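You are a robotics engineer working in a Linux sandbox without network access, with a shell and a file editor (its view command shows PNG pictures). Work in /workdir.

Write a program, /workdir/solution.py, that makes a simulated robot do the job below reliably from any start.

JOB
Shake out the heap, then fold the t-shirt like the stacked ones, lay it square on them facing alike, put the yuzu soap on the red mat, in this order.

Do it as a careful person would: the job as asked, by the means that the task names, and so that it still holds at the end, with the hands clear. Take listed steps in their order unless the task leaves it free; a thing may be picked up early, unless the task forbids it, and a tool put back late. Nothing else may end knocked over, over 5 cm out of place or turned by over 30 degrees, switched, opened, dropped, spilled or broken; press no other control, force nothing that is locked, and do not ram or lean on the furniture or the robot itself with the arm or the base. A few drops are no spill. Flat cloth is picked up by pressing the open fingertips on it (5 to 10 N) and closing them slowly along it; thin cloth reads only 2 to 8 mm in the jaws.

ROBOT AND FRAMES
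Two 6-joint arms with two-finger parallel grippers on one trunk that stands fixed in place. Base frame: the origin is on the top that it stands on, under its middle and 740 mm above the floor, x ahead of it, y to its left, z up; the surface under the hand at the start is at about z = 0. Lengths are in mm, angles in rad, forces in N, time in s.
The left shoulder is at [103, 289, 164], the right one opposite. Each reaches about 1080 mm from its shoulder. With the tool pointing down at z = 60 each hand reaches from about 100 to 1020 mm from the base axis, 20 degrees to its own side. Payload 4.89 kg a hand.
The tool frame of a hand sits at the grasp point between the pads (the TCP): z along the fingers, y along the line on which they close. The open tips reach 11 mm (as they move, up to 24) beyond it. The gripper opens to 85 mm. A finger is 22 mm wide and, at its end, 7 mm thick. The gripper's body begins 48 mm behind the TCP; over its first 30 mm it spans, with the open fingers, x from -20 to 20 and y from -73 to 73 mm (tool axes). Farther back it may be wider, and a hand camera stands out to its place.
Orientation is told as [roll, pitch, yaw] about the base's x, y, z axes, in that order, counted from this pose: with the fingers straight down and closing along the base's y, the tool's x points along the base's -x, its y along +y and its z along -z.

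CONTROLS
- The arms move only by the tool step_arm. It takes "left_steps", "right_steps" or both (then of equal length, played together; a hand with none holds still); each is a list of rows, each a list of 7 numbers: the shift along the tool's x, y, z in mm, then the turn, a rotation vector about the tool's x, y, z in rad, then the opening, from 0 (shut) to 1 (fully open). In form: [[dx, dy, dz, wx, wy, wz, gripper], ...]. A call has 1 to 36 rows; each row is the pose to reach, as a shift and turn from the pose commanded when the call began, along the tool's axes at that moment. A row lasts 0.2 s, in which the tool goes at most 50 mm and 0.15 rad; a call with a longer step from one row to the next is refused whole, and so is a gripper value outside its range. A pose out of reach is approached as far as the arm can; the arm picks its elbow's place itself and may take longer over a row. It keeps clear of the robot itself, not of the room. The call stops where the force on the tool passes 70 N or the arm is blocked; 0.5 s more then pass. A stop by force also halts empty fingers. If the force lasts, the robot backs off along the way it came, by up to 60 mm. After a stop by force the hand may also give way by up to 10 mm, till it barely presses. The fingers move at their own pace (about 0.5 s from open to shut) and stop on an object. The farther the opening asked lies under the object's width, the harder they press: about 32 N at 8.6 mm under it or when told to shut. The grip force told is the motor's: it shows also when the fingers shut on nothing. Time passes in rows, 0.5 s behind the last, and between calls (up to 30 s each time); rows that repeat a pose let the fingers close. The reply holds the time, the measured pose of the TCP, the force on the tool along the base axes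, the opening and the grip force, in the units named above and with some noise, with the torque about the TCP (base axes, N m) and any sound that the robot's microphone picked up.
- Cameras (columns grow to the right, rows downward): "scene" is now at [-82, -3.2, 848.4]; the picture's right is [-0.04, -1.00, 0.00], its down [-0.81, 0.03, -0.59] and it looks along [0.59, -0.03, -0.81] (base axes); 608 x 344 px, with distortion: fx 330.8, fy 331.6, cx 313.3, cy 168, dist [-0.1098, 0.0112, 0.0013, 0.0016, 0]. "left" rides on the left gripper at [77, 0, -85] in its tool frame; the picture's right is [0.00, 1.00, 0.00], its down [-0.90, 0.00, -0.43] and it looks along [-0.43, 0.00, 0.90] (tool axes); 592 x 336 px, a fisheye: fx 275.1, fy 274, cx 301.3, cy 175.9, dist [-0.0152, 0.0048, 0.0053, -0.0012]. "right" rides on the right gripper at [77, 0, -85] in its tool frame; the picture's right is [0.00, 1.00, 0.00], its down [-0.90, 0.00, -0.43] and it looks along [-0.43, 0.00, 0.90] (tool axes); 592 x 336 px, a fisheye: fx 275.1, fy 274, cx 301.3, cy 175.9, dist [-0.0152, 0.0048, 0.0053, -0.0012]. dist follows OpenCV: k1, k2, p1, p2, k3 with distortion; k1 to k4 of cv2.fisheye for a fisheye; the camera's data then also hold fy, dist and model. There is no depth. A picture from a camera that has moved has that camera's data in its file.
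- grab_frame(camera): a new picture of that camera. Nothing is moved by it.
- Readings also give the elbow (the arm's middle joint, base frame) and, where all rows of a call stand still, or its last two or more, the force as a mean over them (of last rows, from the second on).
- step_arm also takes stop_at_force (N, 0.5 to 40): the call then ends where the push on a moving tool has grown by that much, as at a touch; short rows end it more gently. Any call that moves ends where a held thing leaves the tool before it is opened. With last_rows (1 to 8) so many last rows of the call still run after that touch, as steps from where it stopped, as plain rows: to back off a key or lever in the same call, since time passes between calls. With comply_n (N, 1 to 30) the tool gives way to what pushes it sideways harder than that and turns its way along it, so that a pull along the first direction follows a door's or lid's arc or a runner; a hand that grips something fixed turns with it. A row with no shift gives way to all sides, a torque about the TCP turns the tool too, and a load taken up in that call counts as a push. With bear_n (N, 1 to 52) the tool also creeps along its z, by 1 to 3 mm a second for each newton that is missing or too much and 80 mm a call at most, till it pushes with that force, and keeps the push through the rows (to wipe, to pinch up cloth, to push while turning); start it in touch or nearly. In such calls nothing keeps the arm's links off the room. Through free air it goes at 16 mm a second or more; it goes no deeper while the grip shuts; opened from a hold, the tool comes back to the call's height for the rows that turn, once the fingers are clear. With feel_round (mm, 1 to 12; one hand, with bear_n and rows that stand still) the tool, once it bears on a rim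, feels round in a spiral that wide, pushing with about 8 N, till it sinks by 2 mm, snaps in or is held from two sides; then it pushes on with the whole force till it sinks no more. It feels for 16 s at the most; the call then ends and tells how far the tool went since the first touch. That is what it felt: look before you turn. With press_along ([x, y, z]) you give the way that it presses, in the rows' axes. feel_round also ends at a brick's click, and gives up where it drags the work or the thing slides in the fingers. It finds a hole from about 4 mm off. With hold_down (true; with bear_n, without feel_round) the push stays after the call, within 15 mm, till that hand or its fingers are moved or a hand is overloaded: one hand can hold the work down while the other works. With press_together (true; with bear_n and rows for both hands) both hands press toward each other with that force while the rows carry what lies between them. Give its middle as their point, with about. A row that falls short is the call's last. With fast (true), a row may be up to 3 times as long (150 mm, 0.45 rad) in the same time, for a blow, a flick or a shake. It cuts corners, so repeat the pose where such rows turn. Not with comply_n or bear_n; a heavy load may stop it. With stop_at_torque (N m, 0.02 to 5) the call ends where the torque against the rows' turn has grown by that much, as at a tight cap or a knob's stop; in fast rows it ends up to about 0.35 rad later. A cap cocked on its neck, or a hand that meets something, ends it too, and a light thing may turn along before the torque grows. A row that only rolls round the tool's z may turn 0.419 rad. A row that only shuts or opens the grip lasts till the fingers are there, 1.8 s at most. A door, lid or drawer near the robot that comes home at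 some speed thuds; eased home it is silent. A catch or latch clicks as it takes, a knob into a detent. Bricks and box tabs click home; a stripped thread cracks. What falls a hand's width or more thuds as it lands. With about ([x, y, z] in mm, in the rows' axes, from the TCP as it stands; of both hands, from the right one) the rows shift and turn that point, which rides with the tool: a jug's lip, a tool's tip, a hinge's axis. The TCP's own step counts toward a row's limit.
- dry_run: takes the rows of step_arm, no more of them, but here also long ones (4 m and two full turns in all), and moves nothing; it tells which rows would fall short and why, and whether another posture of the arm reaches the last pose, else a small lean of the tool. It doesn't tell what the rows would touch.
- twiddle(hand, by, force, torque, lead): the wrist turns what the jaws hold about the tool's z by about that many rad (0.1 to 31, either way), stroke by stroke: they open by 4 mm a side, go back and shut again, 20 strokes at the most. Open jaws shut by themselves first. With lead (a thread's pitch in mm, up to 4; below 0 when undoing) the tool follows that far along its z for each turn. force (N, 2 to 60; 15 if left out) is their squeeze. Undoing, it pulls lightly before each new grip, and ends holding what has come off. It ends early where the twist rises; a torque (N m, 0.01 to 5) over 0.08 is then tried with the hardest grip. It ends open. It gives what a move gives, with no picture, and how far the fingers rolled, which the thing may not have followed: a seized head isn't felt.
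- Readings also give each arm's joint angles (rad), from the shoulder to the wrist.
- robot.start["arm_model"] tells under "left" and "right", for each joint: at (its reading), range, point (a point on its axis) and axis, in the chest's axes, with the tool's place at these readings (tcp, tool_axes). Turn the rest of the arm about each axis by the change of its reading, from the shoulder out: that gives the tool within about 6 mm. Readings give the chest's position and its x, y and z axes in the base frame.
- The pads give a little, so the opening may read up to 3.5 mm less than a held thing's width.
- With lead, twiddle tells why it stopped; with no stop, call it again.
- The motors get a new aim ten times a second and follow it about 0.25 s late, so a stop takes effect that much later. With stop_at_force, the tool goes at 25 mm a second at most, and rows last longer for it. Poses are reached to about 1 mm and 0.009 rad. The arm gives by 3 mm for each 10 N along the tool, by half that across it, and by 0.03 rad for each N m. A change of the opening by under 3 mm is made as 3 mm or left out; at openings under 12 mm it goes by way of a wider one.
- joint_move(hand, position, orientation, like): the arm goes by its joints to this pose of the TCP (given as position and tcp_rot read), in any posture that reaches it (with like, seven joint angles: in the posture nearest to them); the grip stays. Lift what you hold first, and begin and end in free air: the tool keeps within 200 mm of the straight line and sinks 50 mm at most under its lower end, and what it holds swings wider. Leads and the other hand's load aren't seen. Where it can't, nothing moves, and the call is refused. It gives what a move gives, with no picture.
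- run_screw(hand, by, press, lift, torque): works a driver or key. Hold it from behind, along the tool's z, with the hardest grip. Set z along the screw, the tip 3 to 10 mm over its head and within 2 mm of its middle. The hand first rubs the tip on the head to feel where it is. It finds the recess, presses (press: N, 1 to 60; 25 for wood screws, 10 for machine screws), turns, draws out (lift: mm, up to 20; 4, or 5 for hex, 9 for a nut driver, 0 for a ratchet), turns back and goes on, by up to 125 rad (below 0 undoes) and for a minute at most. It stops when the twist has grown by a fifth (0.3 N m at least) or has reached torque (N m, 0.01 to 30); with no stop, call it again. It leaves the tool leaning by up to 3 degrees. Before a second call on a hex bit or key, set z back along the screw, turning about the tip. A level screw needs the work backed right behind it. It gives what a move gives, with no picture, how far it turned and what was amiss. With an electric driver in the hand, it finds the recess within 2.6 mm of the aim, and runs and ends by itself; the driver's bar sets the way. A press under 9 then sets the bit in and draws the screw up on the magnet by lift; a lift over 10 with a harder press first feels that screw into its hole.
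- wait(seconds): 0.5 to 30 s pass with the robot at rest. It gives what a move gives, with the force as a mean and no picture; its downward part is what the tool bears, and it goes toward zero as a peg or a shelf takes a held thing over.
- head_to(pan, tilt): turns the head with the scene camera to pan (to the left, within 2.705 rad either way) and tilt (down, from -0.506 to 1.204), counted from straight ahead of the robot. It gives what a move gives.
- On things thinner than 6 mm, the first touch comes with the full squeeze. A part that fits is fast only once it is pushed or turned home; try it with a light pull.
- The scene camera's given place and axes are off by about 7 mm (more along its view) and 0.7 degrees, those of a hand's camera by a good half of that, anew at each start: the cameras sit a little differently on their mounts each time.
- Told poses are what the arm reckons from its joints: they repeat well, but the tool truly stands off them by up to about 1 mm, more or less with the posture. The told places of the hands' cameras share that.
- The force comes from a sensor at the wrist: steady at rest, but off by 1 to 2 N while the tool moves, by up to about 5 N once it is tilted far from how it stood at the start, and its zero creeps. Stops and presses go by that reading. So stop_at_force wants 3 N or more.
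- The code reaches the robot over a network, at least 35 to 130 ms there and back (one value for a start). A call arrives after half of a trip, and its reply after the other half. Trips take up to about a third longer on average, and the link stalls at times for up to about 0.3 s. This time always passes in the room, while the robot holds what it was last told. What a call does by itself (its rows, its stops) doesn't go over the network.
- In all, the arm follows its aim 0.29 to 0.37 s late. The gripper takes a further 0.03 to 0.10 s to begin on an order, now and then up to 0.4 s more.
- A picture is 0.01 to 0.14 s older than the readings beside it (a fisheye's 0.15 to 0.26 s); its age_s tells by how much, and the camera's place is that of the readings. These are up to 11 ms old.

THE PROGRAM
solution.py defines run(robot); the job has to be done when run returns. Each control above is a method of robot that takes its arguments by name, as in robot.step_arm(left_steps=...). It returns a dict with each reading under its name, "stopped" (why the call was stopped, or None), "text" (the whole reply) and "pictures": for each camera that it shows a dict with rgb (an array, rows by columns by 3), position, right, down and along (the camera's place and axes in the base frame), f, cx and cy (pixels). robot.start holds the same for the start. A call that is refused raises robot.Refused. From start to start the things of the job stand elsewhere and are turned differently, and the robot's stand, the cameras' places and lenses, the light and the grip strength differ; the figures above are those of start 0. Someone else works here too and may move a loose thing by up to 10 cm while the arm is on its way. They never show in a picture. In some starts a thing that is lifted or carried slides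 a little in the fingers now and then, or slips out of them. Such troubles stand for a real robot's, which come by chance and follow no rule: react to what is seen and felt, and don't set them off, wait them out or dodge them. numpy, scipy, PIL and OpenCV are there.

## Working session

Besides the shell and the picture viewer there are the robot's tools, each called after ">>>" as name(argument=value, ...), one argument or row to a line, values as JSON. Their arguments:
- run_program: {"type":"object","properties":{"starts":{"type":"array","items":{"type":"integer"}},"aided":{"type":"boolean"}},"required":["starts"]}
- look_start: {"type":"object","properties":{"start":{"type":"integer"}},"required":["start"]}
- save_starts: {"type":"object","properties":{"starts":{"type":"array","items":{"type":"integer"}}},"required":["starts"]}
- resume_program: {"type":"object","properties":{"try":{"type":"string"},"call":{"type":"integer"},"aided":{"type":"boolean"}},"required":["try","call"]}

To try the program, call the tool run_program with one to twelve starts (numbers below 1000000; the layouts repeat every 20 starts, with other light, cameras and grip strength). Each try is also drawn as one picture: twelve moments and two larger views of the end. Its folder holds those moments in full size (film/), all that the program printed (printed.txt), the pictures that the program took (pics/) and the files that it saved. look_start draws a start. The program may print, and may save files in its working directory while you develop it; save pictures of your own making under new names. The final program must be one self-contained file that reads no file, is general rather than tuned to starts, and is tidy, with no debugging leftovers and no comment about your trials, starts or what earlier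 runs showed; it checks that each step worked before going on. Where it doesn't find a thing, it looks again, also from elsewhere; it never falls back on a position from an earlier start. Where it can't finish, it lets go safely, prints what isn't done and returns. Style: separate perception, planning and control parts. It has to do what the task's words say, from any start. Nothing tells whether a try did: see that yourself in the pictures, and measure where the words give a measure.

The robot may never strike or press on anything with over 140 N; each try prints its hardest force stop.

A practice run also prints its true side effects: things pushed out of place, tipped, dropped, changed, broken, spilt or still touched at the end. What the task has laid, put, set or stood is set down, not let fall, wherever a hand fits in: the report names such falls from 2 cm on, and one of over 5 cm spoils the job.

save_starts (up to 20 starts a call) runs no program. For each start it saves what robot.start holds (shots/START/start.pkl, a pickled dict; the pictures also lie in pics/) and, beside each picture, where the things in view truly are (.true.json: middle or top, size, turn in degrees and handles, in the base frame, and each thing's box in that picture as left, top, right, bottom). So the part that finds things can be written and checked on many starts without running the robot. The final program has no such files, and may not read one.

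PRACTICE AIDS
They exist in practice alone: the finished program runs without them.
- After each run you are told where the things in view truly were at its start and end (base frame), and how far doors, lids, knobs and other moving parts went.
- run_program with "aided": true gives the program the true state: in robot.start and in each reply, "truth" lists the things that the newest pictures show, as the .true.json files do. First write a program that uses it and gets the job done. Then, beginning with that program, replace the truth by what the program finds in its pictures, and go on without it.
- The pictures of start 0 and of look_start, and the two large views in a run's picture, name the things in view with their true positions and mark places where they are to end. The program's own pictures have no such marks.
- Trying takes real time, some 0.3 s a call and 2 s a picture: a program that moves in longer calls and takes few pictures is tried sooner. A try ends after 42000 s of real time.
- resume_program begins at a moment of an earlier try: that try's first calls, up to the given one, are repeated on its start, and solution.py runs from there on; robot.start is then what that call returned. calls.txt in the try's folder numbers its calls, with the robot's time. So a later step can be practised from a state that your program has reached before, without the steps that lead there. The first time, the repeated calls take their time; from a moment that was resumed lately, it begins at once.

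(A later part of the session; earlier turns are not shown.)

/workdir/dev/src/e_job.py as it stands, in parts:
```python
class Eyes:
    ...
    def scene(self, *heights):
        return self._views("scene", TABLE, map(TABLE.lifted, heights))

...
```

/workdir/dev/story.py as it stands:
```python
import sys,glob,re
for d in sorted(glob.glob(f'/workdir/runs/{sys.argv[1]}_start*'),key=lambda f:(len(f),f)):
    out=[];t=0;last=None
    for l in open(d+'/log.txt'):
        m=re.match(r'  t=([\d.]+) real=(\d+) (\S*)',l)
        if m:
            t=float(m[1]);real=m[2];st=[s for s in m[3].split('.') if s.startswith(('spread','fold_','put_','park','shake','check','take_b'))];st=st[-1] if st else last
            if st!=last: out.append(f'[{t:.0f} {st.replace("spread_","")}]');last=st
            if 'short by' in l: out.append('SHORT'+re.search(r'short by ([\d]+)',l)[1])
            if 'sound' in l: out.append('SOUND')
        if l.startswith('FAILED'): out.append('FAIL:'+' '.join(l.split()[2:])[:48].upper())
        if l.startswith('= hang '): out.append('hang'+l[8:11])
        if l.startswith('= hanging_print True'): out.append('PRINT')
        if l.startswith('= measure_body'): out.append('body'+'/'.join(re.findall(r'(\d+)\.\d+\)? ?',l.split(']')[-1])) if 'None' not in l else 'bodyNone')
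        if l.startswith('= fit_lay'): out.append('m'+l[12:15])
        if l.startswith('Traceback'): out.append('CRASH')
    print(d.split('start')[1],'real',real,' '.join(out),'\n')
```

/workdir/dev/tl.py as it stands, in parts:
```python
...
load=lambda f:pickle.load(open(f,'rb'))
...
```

```bash
cd /workdir/dev; python3 story.py 021
```

```text
81 real 3787 [7 park_soap] [32 shake_out] [35 across] hang534 [84 further] m.96 [87 by_sleeves] hang469 [114 further] m.96 [116 by_hem] hang329 [139 fold_sides] body474/340/2 [141 fold_side] [153 fold_sides] [156 fold_side] [168 fold_in_half] body476/210/15 [188 put_on_stack] body261/215/12 [213 check_pile] [216 put_soap_on_mat] 

84 real 6777 [6 park_soap] [34 shake_out] [37 across] hang456 [90 further] m.89 [93 across] hang516 [131 further] m.93 [134 across] hang529 [174 further] m.92 [176 by_sleeves] hang496 [198 further] m.96 [202 by_hem] hang344 [225 fold_sides] body472/342/10 [229 fold_side] [242 fold_sides] [245 fold_side] [257 fold_in_half] body474/210/30 FAIL:THE SECOND SIDE DID NOT FOLD OVER [258 put_down] [262 shake_out] [264 across] hang461 [315 further] m.91 [318 by_sleeves] hang443 [354 further] m.95 [357 by_hem] hang339 PRINT hang330 [405 fold_sides] body466/345/2 [408 fold_side] [421 fold_sides] [423 fold_side] [435 fold_in_half] body474/212/20 [456 put_on_stack] body261/212/10 [482 check_pile] [485 put_soap_on_mat] 

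85 real 5294 [7 park_soap] [33 shake_out] [36 across] hang519 [91 further] m.94 [94 across] hang471 [132 further] m.90 [136 by_sleeves] hang519 [158 further] m.97 [161 by_hem] hang336 PRINT hang338 [220 fold_sides] body472/352/5 [223 fold_side] [242 fold_sides] [245 fold_side] [256 fold_in_half] body487/210/17 [283 put_on_stack] body270/220/5 [317 check_pile] [320 put_soap_on_mat] 

89 real 5276 [7 park_soap] [34 shake_out] [38 across] hang428 [91 further] m.96 [94 across] hang511 [135 further] m.95 [138 by_sleeves] hang493 [163 further] m.97 [166 by_hem] hang334 [191 fold_sides] body472/350/5 [194 fold_side] [208 fold_sides] [211 fold_side] [231 fold_in_half] body479/215/10 [255 put_on_stack] body264/223/12 [289 check_pile] [291 put_soap_on_mat] FAIL:STOPPED IN ROW 2 (RIGHT HAND): THE HELD THING LE FAIL:STOPPED IN ROW 2 (RIGHT HAND): THE HELD THING LE FAIL:THE SOAP COULD NOT BE PUT IN ITS PLACE 

90 real 5260 [7 park_soap] [34 shake_out] [37 across] hang517 [100 further] m.93 [103 across] hang575 [142 further] m.95 [146 by_sleeves] hang524 [169 further] m.95 [172 by_hem] hang339 PRINT hang344 [237 fold_sides] body459/335/2 [240 fold_side] [252 fold_sides] [255 fold_side] [269 fold_in_half] body466/220/10 [298 put_on_stack] body252/217/5 [323 check_pile] [326 put_soap_on_mat] 

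93 real 7290 [8 park_soap] [34 shake_out] [36 across] hang459 [92 further] m.89 [94 across] hang500 [135 further] m.92 [139 across] hang490 [179 further] m.89 [181 by_sleeves] hang498 [204 further] m.67 [205 shake_out] [208 across] hang399 [263 further] m.78 [264 shake_out] [267 across] hang528 [319 further] m.91 [322 across] hang448 [358 further] m.96 [361 across] hang487 [397 further] m.98 [399 by_hem] hang344 [424 fold_sides] body481/345/2 [427 fold_side] [442 fold_sides] [445 fold_side] [457 fold_in_half] body485/212/20 [478 put_on_stack] body263/222/15 [503 check_pile] [505 put_soap_on_mat] 

94 real 3634 [9 park_soap] [34 shake_out] [37 across] hang558 [89 further] m.95 [92 by_sleeves] hang502 [114 further] m.96 [118 by_hem] hang340 [139 fold_sides] body472/345/10 [142 fold_side] [153 fold_sides] [156 fold_side] [168 fold_in_half] body474/215/7 [188 put_on_stack] body254/225/7 [213 check_pile] [215 put_soap_on_mat] 

95 real 3452 [7 park_soap] [33 shake_out] [35 across] hang483 [88 further] m.93 [91 by_hem] hang338 [114 fold_sides] body472/345/2 [116 fold_side] [127 fold_sides] [130 fold_side] [142 fold_in_half] body472/212/7 [164 put_on_stack] body256/217/5 [187 check_pile] [190 put_soap_on_mat] 

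96 real 5141 [9 park_soap] [37 shake_out] [40 across] hang523 [95 further] m.93 [99 across] hang516 [140 further] m.95 [143 by_sleeves] hang528 [166 further] m.96 [169 by_hem] hang336 PRINT hang331 [220 fold_sides] body467/350/7 [222 fold_side] [235 fold_sides] [238 fold_side] [252 fold_in_half] body475/215/20 [290 put_on_stack] body259/215/10 [318 check_pile] [321 put_soap_on_mat] 

97 real 5244 [7 park_soap] [35 shake_out] [38 across] hang471 [90 further] m.86 [92 by_sleeves] hang485 [115 further] m.63 [118 shake_out] [120 across] hang531 [171 further] m.94 [174 across] hang511 [214 further] m.94 [216 by_hem] hang341 [238 fold_sides] body479/347/7 [240 fold_side] [251 fold_sides] [254 fold_side] [265 fold_in_half] body482/215/10 [288 put_on_stack] body267/220/5 [312 check_pile] [315 put_soap_on_mat] 

98 real 4382 [7 park_soap] [34 shake_out] [37 across] hang409 [88 further] m.93 [91 across] hang564 [128 further] m.97 [133 by_sleeves] hang510 [155 further] m.96 [158 by_hem] hang336 [180 fold_sides] body474/340/5 [184 fold_side] [196 fold_sides] [199 fold_side] [214 fold_in_half] body477/210/7 [234 put_on_stack] body260/212/5 [259 check_pile] [262 put_soap_on_mat] 

99 real 8008 [8 park_soap] [35 shake_out] [38 across] hang558 [93 further] m.93 [97 by_sleeves] hang517 [120 further] m.95 [123 by_hem] hang332 [154 fold_sides] body454/332/2 [156 further] m.88 [158 by_sleeves] hang498 [182 further] m.95 [185 by_hem] hang334 [215 fold_sides] body464/332/2 [217 fold_side] [237 fold_sides] [240 fold_side] [255 fold_in_half] body468/220/12 [276 put_on_stack] body250/222/9 [303 check_pile] [312 take_back] FAIL:THE SHIRT DID NOT LIE SQUARE ON THE STACK [315 put_down] [328 shake_out] [330 across] FAIL:THE SHIRT DOES NOT HANG OUT [352 put_down] [364 shake_out] [367 across] hang466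 [428 further] m.92 [431 by_sleeves] hang465 [456 further] m.93 [458 by_hem] hang334 [488 fold_sides] body460/332/5 [491 fold_side] [503 fold_sides] [506 fold_side] [518 fold_in_half] body462/217/12 [540 put_on_stack] body247/225/2 [564 check_pile] FAIL:SHIRT DOES NOT HANG OUT 
```

```bash
cd /workdir/dev; python3 place.py 021; python3 pile2.py 021 /tmp/pile21.png
```

```text
81 skew  -1.8 turn   1.7 stackdir    7 centre [-3.  2.] size 246 231 refit [6. 2.] mid [62. -0.] print-rear 89 strip 477 hemrefit 0.0
84 skew  -0.4 turn  -1.3 stackdir  -20 centre [-5.  5.] size 244 220 refit [2. 5.] mid [59.  0.] print-rear 99 strip 474 hemrefit 8.0
85 skew   2.7 turn   0.6 stackdir   16 centre [-9.  1.] size 245 219 refit [ 2. -5.] mid [68.  3.] print-rear 100 strip 488 hemrefit -0.0
89 skew  -3.1 turn   1.7 stackdir  -12 centre [1. 0.] size 247 226 refit [-3.  3.] mid [60. -1.] print-rear 97 strip 480 hemrefit -5.0
90 skew   1.8 turn  -0.6 stackdir   -6 centre [-4. -4.] size 242 227 refit [-8. 11.] mid [58.  1.] print-rear 97 strip 466 hemrefit -2.0
93 skew   1.5 turn   1.7 stackdir   -2 centre [-11.   6.] size 249 222 refit [10. -8.] mid [62.  1.] print-rear 98 strip 485 hemrefit 4.0
94 skew  -0.3 turn  -3.3 stackdir  -23 centre [-1.  1.] size 247 237 refit [-6. -1.] mid [54. -2.] print-rear 91 strip 474 hemrefit 3.0
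95 skew  -1.2 turn   0.0 stackdir   -3 centre [2. 6.] size 255 225 refit [-7. -1.] mid [61. -1.] print-rear 99 strip 473 hemrefit 1.0
96 skew   2.4 turn   0.0 stackdir   22 centre [-6.  3.] size 245 221 refit [ 6. -9.] mid [62.  0.] print-rear 98 strip 476 hemrefit 6.0
97 skew  -1.5 turn  -2.9 stackdir   20 centre [-6.  6.] size 251 231 refit [ -0. -10.] mid [66. -2.] print-rear 97 strip 482 hemrefit -8.0
98 skew  -2.6 turn   1.7 stackdir    7 centre [-0. -2.] size 246 228 refit [-6.  7.] mid [64. -1.] print-rear 94 strip 478 hemrefit -6.0
99 skew  -1.6 turn  -1.8 stackdir   25 centre [-1. 11.] size 248 237 refit [-17.   4.] mid [51.  0.] print-rear 89 strip 468 hemrefit -3.0
99 skew  -3.6 turn   2.6 stackdir   24 centre [-0.  7.] size 251 242 refit [-18.   6.] mid [51. -0.] print-rear 92 strip 463 hemrefit -5.0
81/d067_ stack [-3.4 -4.3] 239 217 pile along [-132. -122.   99.  115.] across [-117. -111.  105.  113.] ('box', 246, 231, 2, 'fill', np.float64(0.9), 'print', [-40.0, 0.0])
          corners seen [ 86. 100.] [-129.  103.] [-107. -109.] [ 100. -108.] true [98. 96.] [-126.  103.] [-102. -107.] [  97. -100.] z 60.0 84.0 own [92. 42.] [ 77. -52.] [23. 22.] [  3. -20.] [108.  13.]
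84/d128_ stack [ 0.4 -2.4] 239 217 pile along [-128. -121.  104.  118.] across [-110. -101.  107.  115.] ('box', 244, 220, -1, 'fill', np.float64(0.94), 'print', [-28.0, 4.0])
          corners seen [102. 100.] [-119.  111.] [-125. -102.] [  89. -109.] true [ 97. 105.] [-120.  110.] [-124. -101.] [  97. -104.] z 59.0 80.0 own [87. 51.] [102. -46.] [ 37. -58.] [6. 2.] [108.  14.]
85/d082_ stack [-3.7 -3.9] 239 217 pile along [-136. -128.   98.  111.] across [-116. -107.   98.  104.] ('box', 245, 219, 2, 'fill', np.float64(0.94), 'print', [-35.0, -0.0])
          corners seen [ 96. 100.] [-128.   99.] [-124. -113.] [  89. -103.] true [94. 97.] [-124.  102.] [-120. -110.] [  94. -105.] z 58.0 81.0 own [87. 52.] [ 91. -52.] [ 32. -70.] [15. 54.] [104.  13.]
89/d072_ stack [-2.3 -7. ] 238 217 pile along [-127. -118.  107.  125.] across [-124. -113.   99.  106.] ('box', 247, 226, 3, 'fill', np.float64(0.92), 'print', [-27.0, -12.0])
          corners seen [98. 99.] [-123.   96.] [-113. -114.] [ 107. -102.] true [ 98. 103.] [-123.  100.] [-109. -115.] [ 109. -103.] z 58.0 81.0 own [96. 54.] [ 92. -43.] [ 49. -38.] [ -7. -26.] [115.  -2.]
90/d082_ stack [-1.8 -3.2] 239 216 pile along [-127. -120.  100.  115.] across [-120. -109.  101.  107.] ('box', 242, 227, -1, 'fill', np.float64(0.91), 'print', [-30.0, -9.0])
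          corners seen [ 96. 102.] [-113.  104.] [-123. -116.] [  88. -107.] true [ 98. 109.] [-114.  103.] [-117. -118.] [  95. -107.] z 59.0 83.0 own [101.  65.] [ 95. -45.] [ 37. -75.] [-0. 87.] [104.  -0.]
93/d104_ stack [-4. -1.] 238 216 pile along [-139. -132.   96.  111.] across [-110. -102.  106.  113.] ('box', 249, 222, 2, 'fill', np.float64(0.93), 'print', [-42.0, 16.0])
          corners seen [ 91. 103.] [-127.  112.] [-132. -105.] [  84. -103.] true [ 91. 108.] [-126.  114.] [-127. -111.] [  90. -104.] z 58.0 81.0 own [88. 45.] [ 86. -59.] [ 27. -34.] [5. 5.] [105.   7.]
94/d067_ stack [-2.7 -2.9] 240 218 pile along [-128. -120.  104.  122.] across [-117. -107.  110.  121.] ('box', 247, 237, -3, 'fill', np.float64(0.89), 'print', [-36.0, 7.0])
          corners seen [103. 102.] [-111.  118.] [-115. -109.] [ 89. -98.] true [106. 106.] [-109.  123.] [-109. -109.] [ 94. -94.] z 59.0 88.0 own [101.  58.] [ 80. -51.] [ 31. -43.] [  2. -12.] [108.  -7.]
95/d063_ stack [ 0.2 -2.7] 239 216 pile along [-126. -118.  110.  130.] across [-110. -103.  107.  115.] ('box', 255, 225, 1, 'fill', np.float64(0.91), 'print', [-27.0, -5.0])
          corners seen [109.  98.] [-120.  109.] [-116. -106.] [ 108. -102.] true [ 97. 109.] [-113.  112.] [-112. -106.] [  99. -103.] z 58.0 81.0 own [88. 46.] [107. -47.] [ 5. 29.] [ 4. -6.] [114.  -9.]
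96/d083_ stack [-0.8  0.6] 240 218 pile along [-129. -123.  103.  117.] across [-107. -100.  109.  115.] ('box', 245, 221, 1, 'fill', np.float64(0.94), 'print', [-31.0, 14.0])
          corners seen [ 97. 113.] [-123.  105.] [-115. -105.] [ 102. -100.] true [100. 115.] [-118.  108.] [-122. -106.] [ 102. -102.] z 58.0 80.0 own [102.  55.] [ 86. -66.] [ 22. -72.] [12. 36.] [106.  13.]
97/d081_ stack [-2.4 -2.4] 240 219 pile along [-135. -128.  101.  119.] across [-110. -102.  110.  123.] ('box', 251, 231, -2, 'fill', np.float64(0.9), 'print', [-37.0, 0.0])
          corners seen [ 84. 112.] [-118.  118.] [-130. -103.] [ 89. -98.] true [ 90. 116.] [-114.  123.] [-132. -100.] [  92. -100.] z 57.0 80.0 own [94. 63.] [ 91. -44.] [-7. 38.] [ -7. -20.] [109. -12.]
98/d072_ stack [-1.  -4.2] 239 218 pile along [-125. -118.  109.  124.] across [-124. -113.   99.  106.] ('box', 246, 228, 2, 'fill', np.float64(0.93), 'print', [-30.0, -13.0])
          corners seen [ 97. 102.] [-115.  100.] [-115. -120.] [ 111. -104.] true [ 93. 104.] [-118.   98.] [-114. -118.] [ 113. -105.] z 58.0 81.0 own [94. 48.] [104. -45.] [ 0. 34.] [ 14. -19.] [115. -10.]
99/d082_ stack [1.4 1.5] 239 217 pile along [-124. -118.  109.  125.] across [-105.  -98.  123.  132.] ('box', 248, 237, -1, 'fill', np.float64(0.92), 'print', [-35.0, 9.0])
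          corners seen [104. 110.] [-106.  126.] [-120. -102.] [ 99. -93.] true [107. 115.] [-107.  129.] [-120. -104.] [ 99. -94.] z 57.0 86.0 own [83. 77.] [ 99. -40.] [10. 23.] [24. 13.] [112. -11.]
99/d145_ stack [1.8 1.5] 238 217 pile along [-126. -117.  108.  130.] across [-116. -106.  118.  125.] ('box', 251, 241, 3, 'fill', np.float64(0.89), 'print', [-32.0, 5.0])
          corners seen [ 91. 118.] [-116.  120.] [-102. -113.] [ 108. -103.] true [ 96. 117.] [-118.  123.] [-100. -117.] [ 101. -104.] z 58.0 88.0 own [87. 63.] [ 94. -43.] [-6. 21.] [16. -2.] [112. -12.]
```

View /tmp/pile21.png

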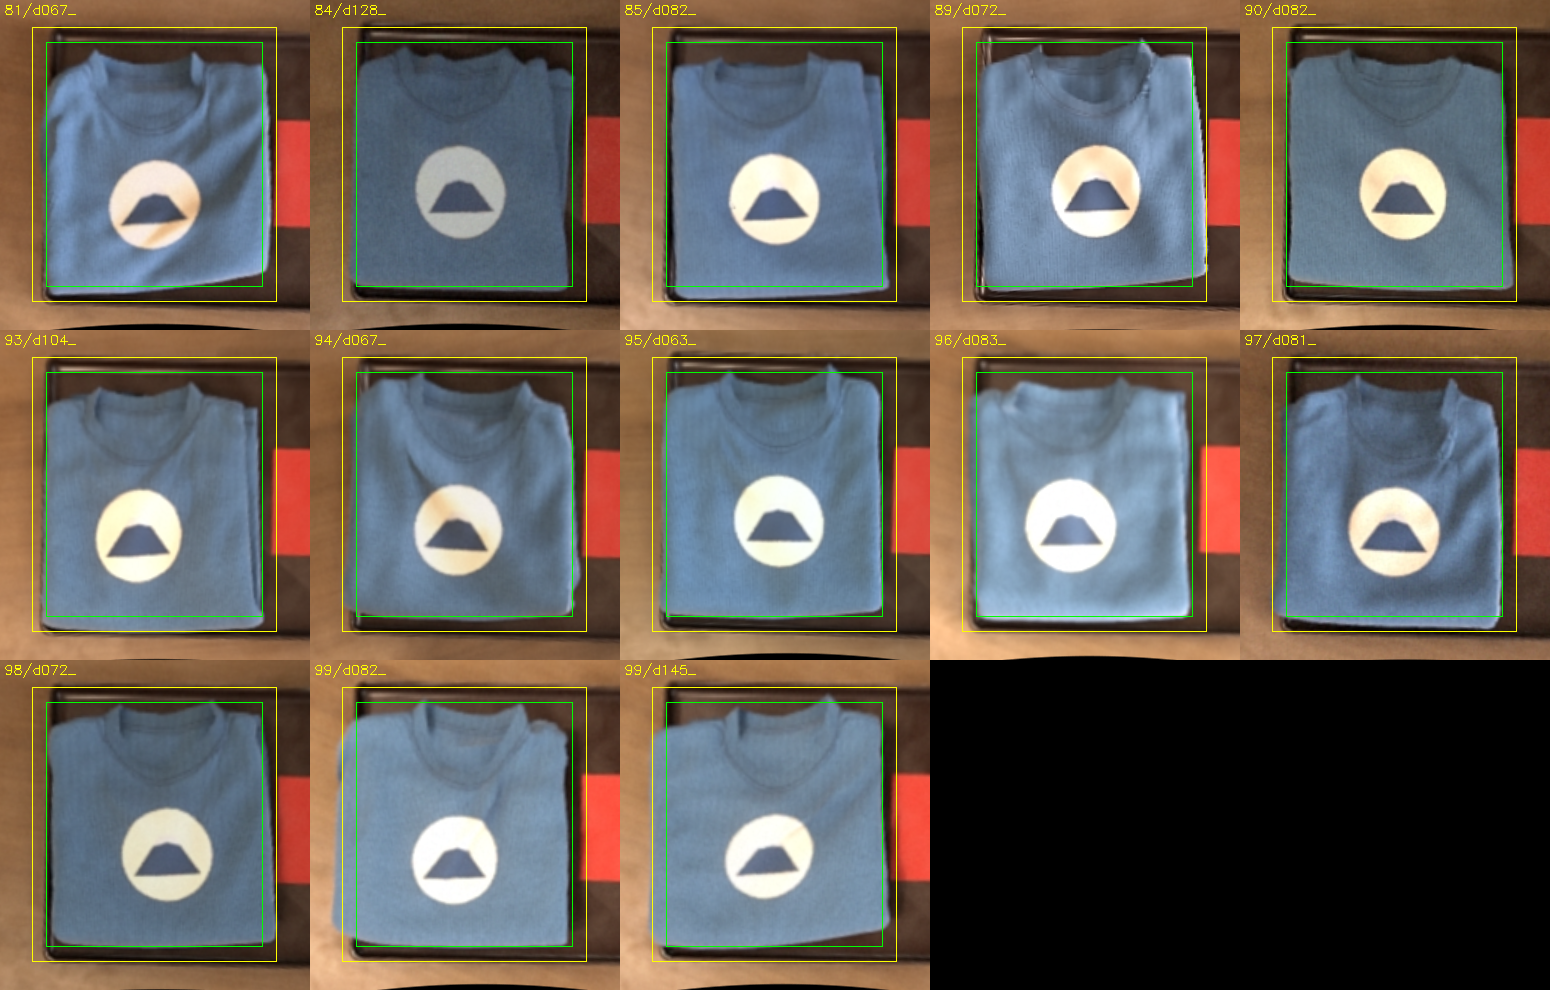

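```bash
cd /workdir/runs/021_start89; grep -n "find_mat\|find_stack\|find_tray" log.txt | cut -c1-200; echo; grep -A200 "check_pile" log.txt | cut -c1-220 | head -90
```

```text
8:= find_mat ([ 427.57 -548.46] [ 0.97 -0.24] 125.51 92.77)
9:= find_stack (([ 462.68 -376.87] [ 0.98 -0.21] 244.76 213.62) [ 438.86 -362.91])
10:= find_tray ([ 455.81 -433.99] [ 0.98 -0.21] 299.29 368.34)
13:= find_mat ([ 425.79 -556.65] [ 0.97 -0.24] 123.33 93.13)
14:= find_stack (([ 462.44 -383.21] [ 0.98 -0.21] 238.41 215.53) [ 432.15 -365.96])
217:= find_mat ([ 425.75 -556.63] [ 0.97 -0.26] 123.19 93.15)
218:= find_stack (([ 462.16 -383.26] [ 0.98 -0.21] 238.34 216.65) [ 431.77 -366.22])
246:= find_mat ([ 425.49 -556.33] [ 0.97 -0.25] 123.29 92.06)
247:= find_stack (([ 463.56 -383.3 ] [ 0.98 -0.18] 246.81 226.28) [ 437.11 -382.4 ])
252:= find_mat ([ 423.56 -573.1 ] [ 0.95 -0.32] 126.17 62.14)
269:= find_mat ([ 424.67 -562.31] [ 0.97 -0.25] 121.82 90.89)
286:= find_mat ([ 429.32 -529.74] [ 0.97 -0.25] 122.00 90.85)
303:= find_mat ([ 435.17 -496.68] [ 0.97 -0.26] 122.13 91.31)
320:= find_mat ([ 441.18 -467.91] [ 0.96 -0.27] 121.97 91.21)
337:= find_mat ([ 446.51 -434.7 ] [ 0.96 -0.27] 122.03 91.17)

  t=288.7 real=4886 check_pile.look_at_stack l:[401. 338. 423.] F[ 0.  0. -0.] w30.0 g0 r:[ 462. -382.  401.] F[ 1. -1.  0.] w85.1 g0 
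PIC d072_check_pile.look_at_stack_right
= find_mat ([ 425.49 -556.33] [ 0.97 -0.25] 123.29 92.06)
= find_stack (([ 463.56 -383.3 ] [ 0.98 -0.18] 246.81 226.28) [ 437.11 -382.4 ])
  t=291.3 real=4891 put_soap_on_mat.move_soap.search_soap l:[402. 338. 423.] F[ 0.  0. -0.] w30.0 g0 r:[ 160. -170.  254.] F[ 1. -1. -0.] w75.2 g0 
PIC d073_put_soap_on_mat.move_soap.search_soap_right
= find_soap ([ 161.67 -175.89] [0.43 0.9 ] 62.22 43.95)
PIC d074_put_soap_on_mat.move_soap.mat_right
= find_mat ([ 423.56 -573.1 ] [ 0.95 -0.32] 126.17 62.14)
  t=293.9 real=4897 put_soap_on_mat.move_soap.take_soap l:[402. 338. 423.] F[ 1.  0. -0.] w30.0 g0 r:[ 162. -176.  124.] F[ 0. -1.  1.] w75.2 g0 
PIC d075_put_soap_on_mat.move_soap.take_soap_right
= find_soap ([ 163.12 -174.74] [0.45 0.89] 66.41 40.92)
  t=295.5 real=4900 put_soap_on_mat.move_soap.take_soap l:[402. 338. 423.] F[0. 0. 0.] w30.0 g0 r:[ 163. -175.   69.] F[ 0. -1.  0.] w75.2 g0 
PIC d076_put_soap_on_mat.move_soap.take_soap_right
= find_soap ([ 163.1  -174.28] [0.43 0.9 ] 70.24 41.13)
  t=296.6 real=4903 put_soap_on_mat.move_soap.take_soap l:[402. 338. 423.] F[ 1. -0. -0.] w30.0 g0 r:[ 163. -174.   56.] F[ 0. -1.  1.] w75.2 g0 
  t=298.5 real=4907 put_soap_on_mat.move_soap.take_soap l:[402. 338. 423.] F[ 0.  0. -0.] w30.0 g0 r:[ 163. -174.   28.] F[ 0. -1.  0.] w75.2 g0 
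  t=300.1 real=4911 put_soap_on_mat.move_soap.take_soap l:[402. 338. 423.] F[ 0.  0. -1.] w30.0 g0 r:[ 163. -174.   28.] F[ 0. -1.  1.] w38.0 g18 
  t=304.3 real=4920 put_soap_on_mat.move_soap l:[402. 338. 423.] F[0. 0. 0.] w30.0 g0 r:[ 423. -573.   65.] F[ 0. -0. -0.] w38.0 g19 
  t=306.6 real=4927 put_soap_on_mat.move_soap l:[402. 338. 423.] F[0. 0. 0.] w30.0 g0 r:[ 424. -573.   35.] F[ 0. -1.  1.] w38.0 g19 stopped in row 1 (right hand): the force on the tool changed by as much as was asked; t
  t=308.2 real=4940 put_soap_on_mat.move_soap l:[402. 338. 423.] F[ 1. -0.  0.] w30.0 g0 r:[ 424. -573.  117.] F[ 0. -0.  0.] w65.4 g0 
  t=309.8 real=4943 put_soap_on_mat.move_soap.search_soap l:[402. 338. 423.] F[ 1. -0. -0.] w30.0 g0 r:[ 424. -573.  254.] F[ 1. -1. -0.] w74.9 g0 
PIC d077_put_soap_on_mat.move_soap.search_soap_right
= find_soap ([ 422.09 -582.77] [ 0.94 -0.33] 64.12 41.46)
PIC d078_put_soap_on_mat.move_soap.mat_right
= find_mat ([ 424.67 -562.31] [ 0.97 -0.25] 121.82 90.89)
  t=311.7 real=4949 put_soap_on_mat.move_soap.take_soap l:[402. 338. 423.] F[ 0.  0. -0.] w30.0 g0 r:[ 422. -583.  124.] F[ 0. -1.  1.] w74.9 g0 
PIC d079_put_soap_on_mat.move_soap.take_soap_right
= find_soap ([ 422.94 -582.22] [ 0.95 -0.32] 67.36 41.74)
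  t=313.2 real=4953 put_soap_on_mat.move_soap.take_soap l:[402. 338. 423.] F[ 0.  0. -0.] w30.0 g0 r:[ 423. -582.   69.] F[ 0. -0.  1.] w74.9 g0 
PIC d080_put_soap_on_mat.move_soap.take_soap_right
= find_soap ([ 424.24 -582.57] [ 0.95 -0.32] 71.63 42.22)
  t=314.4 real=4956 put_soap_on_mat.move_soap.take_soap l:[402. 338. 423.] F[ 0. -0.  0.] w30.0 g0 r:[ 424. -583.   56.] F[ 1. -1.  0.] w74.9 g0 
  t=316.3 real=4960 put_soap_on_mat.move_soap.take_soap l:[402. 338. 423.] F[ 0.  0. -0.] w30.0 g0 r:[ 424. -583.   28.] F[ 0. -0.  0.] w74.9 g0 
  t=322.2 real=4992 put_soap_on_mat.move_soap.take_soap l:[402. 338. 423.] F[ 1. -0. -0.] w30.0 g0 r:[ 424. -585.   30.] F[-2. -3.  5.] w43.7 g27 
  t=323.5 real=5006 put_soap_on_mat.move_soap l:[402. 338. 423.] F[ 0.  0. -0.] w30.0 g0 r:[ 424. -563.   64.] F[ 2. -2. -4.] w43.3 g27 
  t=326.0 real=5025 put_soap_on_mat.move_soap l:[402. 338. 423.] F[ 0.  0. -0.] w30.0 g0 r:[ 424. -563.   30.] F[ 0. -1.  2.] w42.6 g26 stopped in row 1 (right hand): the force on the tool changed by as much as was asked
  t=327.8 real=5029 put_soap_on_mat.move_soap l:[402. 338. 423.] F[ 1.  0. -0.] w30.0 g0 r:[ 425. -563.  117.] F[ 0. -0.  0.] w65.4 g0 
  t=329.4 real=5032 put_soap_on_mat.move_soap.search_soap l:[402. 338. 423.] F[ 0. -0. -0.] w30.0 g0 r:[ 426. -564.  254.] F[ 1. -0.  0.] w74.9 g0 
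PIC d081_put_soap_on_mat.move_soap.search_soap_right
= find_soap ([ 419.1  -561.96] [ 0.97 -0.23] 66.31 44.32)
PIC d082_put_soap_on_mat.move_soap.mat_right
= find_mat ([ 429.32 -529.74] [ 0.97 -0.25] 122.00 90.85)
  t=331.3 real=5037 put_soap_on_mat.move_soap.take_soap l:[402. 338. 423.] F[ 0. -0. -0.] w30.0 g0 r:[ 418. -562.  124.] F[ 0. -1.  1.] w74.9 g0 
PIC d083_put_soap_on_mat.move_soap.take_soap_right
= find_soap ([ 421.04 -562.48] [ 0.97 -0.25] 69.02 44.43)
  t=332.9 real=5040 put_soap_on_mat.move_soap.take_soap l:[402. 338. 423.] F[ 0. -0. -0.] w30.0 g0 r:[ 422. -562.   69.] F[ 0. -0.  1.] w74.9 g0 
PIC d084_put_soap_on_mat.move_soap.take_soap_right
= find_soap ([ 422.75 -561.65] [ 0.97 -0.24] 72.03 44.38)
  t=334.0 real=5044 put_soap_on_mat.move_soap.take_soap l:[402. 338. 423.] F[ 0.  0. -0.] w30.0 g0 r:[ 423. -562.   55.] F[ 0. -0.  1.] w74.9 g0 
  t=335.9 real=5047 put_soap_on_mat.move_soap.take_soap l:[402. 338. 423.] F[ 0. -0. -0.] w30.0 g0 r:[ 423. -562.   28.] F[ 1. -1.  1.] w74.9 g0 
  t=341.9 real=5074 put_soap_on_mat.move_soap.take_soap l:[402. 338. 423.] F[1. 0. 0.] w30.0 g0 r:[ 423. -562.   29.] F[ 0. -0.  4.] w42.9 g26 
  t=343.1 real=5086 put_soap_on_mat.move_soap l:[402. 338. 423.] F[ 1. -0. -0.] w30.0 g0 r:[ 429. -530.   64.] F[-0. -3. -4.] w43.3 g28 
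  t=345.6 real=5105 put_soap_on_mat.move_soap l:[402. 338. 423.] F[1. 0. 0.] w30.0 g0 r:[ 429. -530.   29.] F[ 0. -1.  2.] w42.6 g26 stopped in row 1 (right hand): the force on the tool changed by as much as was asked; t
  t=347.4 real=5109 put_soap_on_mat.move_soap l:[402. 338. 423.] F[ 1. -0. -0.] w30.0 g0 r:[ 430. -530.  117.] F[ 0. -0. -0.] w65.4 g0 
  t=348.9 real=5111 put_soap_on_mat.move_soap.search_soap l:[402. 338. 423.] F[1. 0. 0.] w30.0 g0 r:[ 429. -529.  254.] F[ 0. -1.  0.] w75.2 g0 
PIC d085_put_soap_on_mat.move_soap.search_soap_right
= find_soap ([ 427.03 -529.09] [ 0.96 -0.27] 64.28 42.86)
PIC d086_put_soap_on_mat.move_soap.mat_right
= find_mat ([ 435.17 -496.68] [ 0.97 -0.26] 122.13 91.31)
  t=350.8 real=5116 put_soap_on_mat.move_soap.take_soap l:[402. 338. 423.] F[ 1.  0. -0.] w30.0 g0 r:[ 428. -529.  124.] F[ 1. -1.  0.] w75.2 g0 
PIC d087_put_soap_on_mat.move_soap.take_soap_right
= find_soap ([ 426.4  -529.37] [ 0.97 -0.24] 70.21 44.02)
  t=352.4 real=5120 put_soap_on_mat.move_soap.take_soap l:[402. 338. 423.] F[ 0.  0. -0.] w30.0 g0 r:[ 427. -530.   69.] F[ 0. -0.  1.] w75.2 g0 
PIC d088_put_soap_on_mat.move_soap.take_soap_right
= find_soap ([ 428.66 -528.78] [ 0.97 -0.23] 71.99 44.40)
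  t=353.5 real=5123 put_soap_on_mat.move_soap.take_soap l:[402. 338. 423.] F[ 1. -0. -0.] w30.0 g0 r:[ 428. -529.   55.] F[ 0. -1.  0.] w75.2 g0 
  t=355.4 real=5126 put_soap_on_mat.move_soap.take_soap l:[402. 338. 423.] F[0. 0. 0.] w30.0 g0 r:[ 428. -529.   28.] F[ 0. -0.  1.] w75.2 g0 
  t=357.0 real=5136 put_soap_on_mat.move_soap.take_soap l:[402. 338. 423.] F[ 1. -0. -1.] w30.0 g0 r:[ 428. -529.   29.] F[-1. -1.  3.] w43.3 g26 
  t=358.7 real=5150 put_soap_on_mat.move_soap l:[402. 338. 423.] F[ 0.  0. -0.] w30.0 g0 r:[ 435. -498.   62.] F[ 1. -1. -4.] w43.7 g29 stopped in row 2 (right hand): the held thing left the tool; the commanded pose is n
FAILED put_soap_on_mat.move_soap stopped in row 2 (right hand): the held thing left the tool; the commanded pose is now the measured one
  t=360.2 real=5163 put_soap_on_mat.move_soap l:[402. 338. 423.] F[ 0.  0. -0.] w30.0 g0 r:[ 434. -498.  119.] F[ 0. -0. -0.] w65.4 g0 
  t=361.8 real=5165 put_soap_on_mat.move_soap.search_soap l:[402. 338. 423.] F[ 0. -0. -0.] w30.0 g0 r:[ 435. -499.  256.] F[ 0. -0. -0.] w74.9 g0 
PIC d089_put_soap_on_mat.move_soap.search_soap_right
= find_soap ([ 433.48 -496.44] [ 0.97 -0.24] 63.67 41.47)
PIC d090_put_soap_on_mat.move_soap.mat_right
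= find_mat ([ 441.18 -467.91] [ 0.96 -0.27] 121.97 91.21)
  t=363.7 real=5170 put_soap_on_mat.move_soap.take_soap l:[402. 338. 423.] F[ 0. -0. -0.] w30.0 g0 r:[ 434. -496.  123.] F[ 1. -0.  1.] w74.9 g0 
PIC d091_put_soap_on_mat.move_soap.take_soap_right
= find_soap ([ 433.69 -498.84] [ 0.97 -0.22] 68.13 47.22)
  t=365.3 real=5172 put_soap_on_mat.move_soap.take_soap l:[402. 338. 423.] F[ 0.  0. -0.] w30.0 g0 r:[ 434. -499.   69.] F[ 0. -0.  1.] w74.9 g0 
PIC d092_put_soap_on_mat.move_soap.take_soap_right
= find_soap ([ 435.62 -498.63] [ 0.97 -0.24] 72.03 47.66)
  t=366.4 real=5175 put_soap_on_mat.move_soap.take_soap l:[402. 338. 423.] F[ 0.  0. -0.] w30.0 g0 r:[ 435. -499.   56.] F[ 1. -0.  0.] w74.9 g0 
  t=368.3 real=5178 put_soap_on_mat.move_soap.take_soap l:[402. 338. 423.] F[ 0.  0. -1.] w30.0 g0 r:[ 436. -498.   28.] F[ 0. -0.  1.] w74.9 g0 
  t=374.3 real=5201 put_soap_on_mat.move_soap.take_soap l:[402. 338. 423.] F[ 0.  0. -0.] w30.0 g0 r:[ 436. -499.   29.] F[ 3. -2.  2.] w42.9 g26 
  t=375.6 real=5211 put_soap_on_mat.move_soap l:[402. 338. 423.] F[ 1.  0. -0.] w30.0 g0 r:[ 441. -468.   64.] F[ 1. -1. -4.] w43.7 g27 
  t=378.1 real=5224 put_soap_on_mat.move_soap l:[402. 338. 423.] F[ 0. -0. -0.] w30.0 g0 r:[ 440. -468.   29.] F[-0. -1.  2.] w42.6 g25 stopped in row 1 (right hand): the force on the tool changed by as much as was asked
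  t=379.9 real=5228 put_soap_on_mat.move_soap l:[402. 338. 423.] F[ 1.  0. -0.] w30.0 g0 r:[ 441. -468.  117.] F[ 0. -1.  0.] w65.4 g0 
  t=381.5 real=5230 put_soap_on_mat.move_soap.search_soap l:[402. 338. 423.] F[ 0.  0. -0.] w30.0 g0 r:[ 441. -467.  254.] F[ 1. -0. -0.] w74.9 g0 
```

```bash
cd /workdir/dev; cat pile2.py; python3 place.py 020 017; python3 - <<'E'
import json,glob
for t in json.load(open(glob.glob('/workdir/shots/1/pics/*scene.true.json')[0])): print(t)
E
grep -h "take_soap l" ../runs/02[01]_start*/log.txt ../runs/017*/log.txt | grep -oE "w[0-9.]+ g[1-9][0-9]" | cut -d' ' -f1 | sort | uniq -c; diff old/src020/e_job.py src/e_job.py
```

```text
"""pile2.py run out: plan views of the stack before and the pile after, with the true box of the top shirt"""
from tl import *
ims=[];labs=[]
for f in files(sys.argv[1]+'_start*/*check_pile.look_at_stack_right'):
    d=load(f);T=d['truth'];t=T.get('blue t-shirt');s=T.get('folded blue t-shirt3')
    S=Box(*d['stack']);B=Box(np.array(s['centre'][:2]),heading(np.radians(s['yaw']+90)),244,215) if s else Box(S.point(3,4),S.axis,244,215)
    g=Grid(S.centre-330,S.centre+330,1.5);v=View(d['pic'],g,g.lifted(62),d['links2']);r=find_stack(v,S.centre)
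    c=v.cloths()[0];L=B.local(g.points[c])
    print(name(f)[:8],'stack',B.local(S.centre),round(S.length),round(S.width),'pile along',np.percentile(L[:,0],[0,2,98,100]).round(),'across',np.percentile(L[:,1],[0,2,98,100]).round(),r and ('box',round(r[0].length),round(r[0].width),round(np.degrees(wrap(angle_of(r[0].axis)-angle_of(B.axis)))),'fill',round(g.area(c)/r[0].length/r[0].width,2),'print',B.local(r[1]).round().tolist()))
    if t and 'corners' in t: print('          corners seen',*[L[np.argmax(L@w)].round() for w in((1,1),(-1,1),(-1,-1),(1,-1))],'true',*[(lambda C:C[np.argmax(C@w)].round())(B.local(np.array(t['corners'])[:,:2])) for w in((1,1),(-1,1),(-1,-1),(1,-1))],'z',t['centre'][2],t['top_z'],'own',*B.local(np.array(t['own_corners']+[t['neck']])[:,:2]).round())
    G2=Grid((-165,-155),(165,155),1.);P=B.centre+G2.points[...,:1]*B.axis+G2.points[...,1:]*left_of(B.axis)
    px=project(d['pic'],np.dstack([P,np.full(G2.shape,62.)])).astype(np.float32);im=cv2.remap(d['pic']['rgb'],px[...,0],px[...,1],cv2.INTER_LINEAR)[::-1,::-1,::-1].copy()
    U=Box(vec(0,0),AHEAD,244,215);poly(im,U.corners(),(0,255,0),G2);poly(im,U.corners(15),(0,255,255),G2)
    ims.append(im);labs.append(name(f)[:8])
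mont(ims,sys.argv[2],5,1,labs)
60 skew   3.0 turn   7.4 stackdir   21 centre [-2. -6.] size 237 217 refit [-1.  9.] mid [59. -0.] print-rear 87 strip 479 hemrefit -4.0
61 skew   0.6 turn   1.1 stackdir    7 centre [-17.  -5.] size 245 214 refit [-3. 11.] mid [58.  0.] print-rear 87 strip 477 hemrefit 6.0
62 skew  -0.9 turn  -0.5 stackdir  -16 centre [11. -5.] size 253 211 refit [-8.  4.] mid [62.  1.] print-rear 97 strip 482 hemrefit -8.0
63 skew   1.6 turn   2.3 stackdir    6 centre [-3. -6.] size 241 216 refit [9. 1.] mid [59. -2.] print-rear 81 strip 482 hemrefit 9.0
66 skew  -0.8 turn  -1.1 stackdir   -4 centre [ 2. -2.] size 235 232 refit [-0. 15.] mid [56.  0.] print-rear 89 strip 467 hemrefit 9.0
67 skew   0.8 turn   2.9 stackdir   11 centre [-7.  3.] size 235 222 refit [-6. -3.] mid [57. -0.] print-rear 78 strip 485 hemrefit -8.0
68 skew   2.6 turn   2.6 stackdir   27 centre [-10.  -2.] size 240 223 refit [1. 6.] mid [53. -0.] print-rear 81 strip 473 hemrefit 6.0
69 skew   3.9 turn   5.3 stackdir  -14 centre [-1. -3.] size 248 219 refit [-4. -8.] mid [55.  0.] print-rear 58 strip 492 hemrefit -16.0
71 skew  -0.8 turn  -0.6 stackdir    2 centre [-11.  -1.] size 237 218 refit [7. 1.] mid [55. -1.] print-rear 77 strip 480 hemrefit 6.0
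72 skew  -2.7 turn  -1.1 stackdir   19 centre [-15.   1.] size 241 220 refit [-4. -5.] mid [55. -1.] print-rear 75 strip 486 hemrefit -4.0
75 skew   2.6 turn   4.6 stackdir   -4 centre [  2. -10.] size 241 224 refit [ 2. -8.] mid [56.  0.] print-rear 77 strip 489 hemrefit -4.0
75 skew   2.1 turn   2.9 stackdir   -3 centre [-5. -8.] size 238 213 refit [-0. -6.] mid [60. -1.] print-rear 79 strip 488 hemrefit -2.0
76 skew   2.2 turn   3.6 stackdir   21 centre [-3. -9.] size 251 215 refit [ 3. -1.] mid [65. -3.] print-rear 79 strip 484 hemrefit -5.0
40 skew  -0.6 turn   0.0 stackdir   21 centre [ 2. -1.] size 239 212 refit [-6. -1.] mid [62. -0.] print-rear 86 strip 483 hemrefit -9.0
42 skew  -1.7 turn  -1.3 stackdir  -16 centre [ 5. -6.] size 242 215 refit [-2.  3.] mid [61.  0.] print-rear 97 strip 485 hemrefit -5.0
44 skew  -0.7 turn  -2.0 stackdir  -20 centre [-1. -7.] size 238 221 refit [3. 2.] mid [62.  0.] print-rear 93 strip 482 hemrefit -2.0
45 skew  -0.0 turn  -1.3 stackdir   16 centre [-4. -4.] size 237 214 refit [-6.  3.] mid [60. -1.] print-rear 85 strip 482 hemrefit -10.0
50 skew  -2.4 turn  -0.6 stackdir   -6 centre [3. 0.] size 240 218 refit [-5.  5.] mid [59. -1.] print-rear 97 strip 472 hemrefit 1.0
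53 skew   0.5 turn   3.4 stackdir   -2 centre [-6. -5.] size 234 212 refit [4. 2.] mid [63. -0.] print-rear 86 strip 483 hemrefit 1.0
54 skew  -0.7 turn  -2.6 stackdir  -23 centre [4. 3.] size 243 218 refit [-10.  -3.] mid [58. -1.] print-rear 86 strip 487 hemrefit -9.0
57 skew   1.3 turn   0.7 stackdir   20 centre [-6. -2.] size 244 218 refit [ 9. -0.] mid [58.  1.] print-rear 86 strip 477 hemrefit 11.0
59 skew  -0.9 turn   0.5 stackdir   26 centre [-5. -4.] size 242 210 refit [ 3. -4.] mid [64. -0.] print-rear 88 strip 490 hemrefit -5.0
time_s
things
      2 w37.8
      7 w37.9
     34 w38.0
     27 w38.1
      2 w38.4
      1 w38.8
      3 w42.9
      1 w43.3
      1 w43.7
6c6
<         self.free = np.ones(TABLE.shape, bool)    # the table's top less the tray
---
>         self.table = self.free = np.ones(TABLE.shape, bool)    # the table's top, with and without the tray
26a27,30
>     def soap_near(self, hand, place, reach):
>         view, = self.close_up(hand, place, reach, SOAP_Z)
>         return find_soap(view, TABLE.sample(self.table, view.grid.points) > 0.5)
> 
47c51
< TWO_LAYERS, ALL_LAYERS = 1.8, 5.0    # least readings of the jaws on the shirt, and on the folded shirt
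---
> TWO_LAYERS, ALL_LAYERS = 1.7, 5.0    # least readings of the jaws on the shirt, and on the folded shirt
49,50c53,55
< FOLD_BULGE = 14.0    # by this much a shirt with soft folds looks larger than their lines make it
< HEM_TUCK = 20.0    # the hem ends so far short of the collar, where it doesn't show
---
> FOLD_BULGE = 7.0    # by this much a shirt with soft folds looks larger than their lines make it
> HEM_TUCK = 26.0    # the hem is aimed so far short of the collar, so that it doesn't show
> LANDING_LAG = vec(6, 4)    # a shirt that is laid on the stack ends so far behind and to the right of its aim
61c66
<         self.table = self.room = self.stack = self.emblem = self.mat = None
---
>         self.room = self.stack = self.emblem = self.mat = None
83,84c88,89
<         self.table = TABLE.fill(TABLE.outline(table) + self.eyes.scene_error[:2])
<         self.eyes.free = self.table & ~TABLE.fill(tray.corners(5) + error) & (TABLE.points[..., 0] > 110)
---
>         self.eyes.table = TABLE.fill(TABLE.outline(table) + self.eyes.scene_error[:2])
>         self.eyes.free = self.eyes.table & ~TABLE.fill(tray.corners(5) + error) & (TABLE.points[..., 0] > 110)
111,113c116,118
<         for place in places:
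<             self.arms.move(Leg({hand: Goal(at(place, 260), 0.0, UPRIGHT, 75.0)}, BRISK), rest(2))
<             soap = find_soap(*self.eyes.close_up(hand, place, 240, SOAP_Z))
---
>         for above in (at(place, z) for place in places for z in (240, 130)):
>             self.arms.move(Leg({hand: Goal(above, 0.0, UPRIGHT, 75.0)}, BRISK), rest(2))
>             soap = self.eyes.soap_near(hand, above[:2], 240)
123c128
<             before, soap = soap, find_soap(*self.eyes.close_up(hand, soap.centre, 170, SOAP_Z)) or soap
---
>             before, soap = soap, self.eyes.soap_near(hand, soap.centre, 170) or soap
155c160
<         soap = find_soap(*self.eyes.scene(SOAP_Z), self.table)
---
>         soap = find_soap(*self.eyes.scene(SOAP_Z), self.eyes.table)
341,343c346
<         pinches, pull = end_pinches(shirt.points, -strip.axis, STRIP_INSET), -90 * strip.axis
<         held = self.pinch(pinches)
<         line = strip.point(-HEM_TUCK / 2) + pull + np.mean([held[hand].anchor - pinches[hand].anchor for hand in HANDS], 0)
---
>         held, pull = self.pinch(end_pinches(shirt.points, -strip.axis, STRIP_INSET)), -90 * strip.axis
344a348
>         line = (places[LEFT] + places[RIGHT]) / 2 + ((SHIRT_LENGTH - HEM_TUCK) / 2 - STRIP_INSET) * strip.axis
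363c367,368
<                 self.arms.move(*stacking_legs(grip, -packet.axis, length, self.stack.point(station), self.stack.axis))
---
>                 end = self.stack.point(*LANDING_LAG + (station, 0))
>                 self.arms.move(*stacking_legs(grip, -packet.axis, length, end, self.stack.axis))
```

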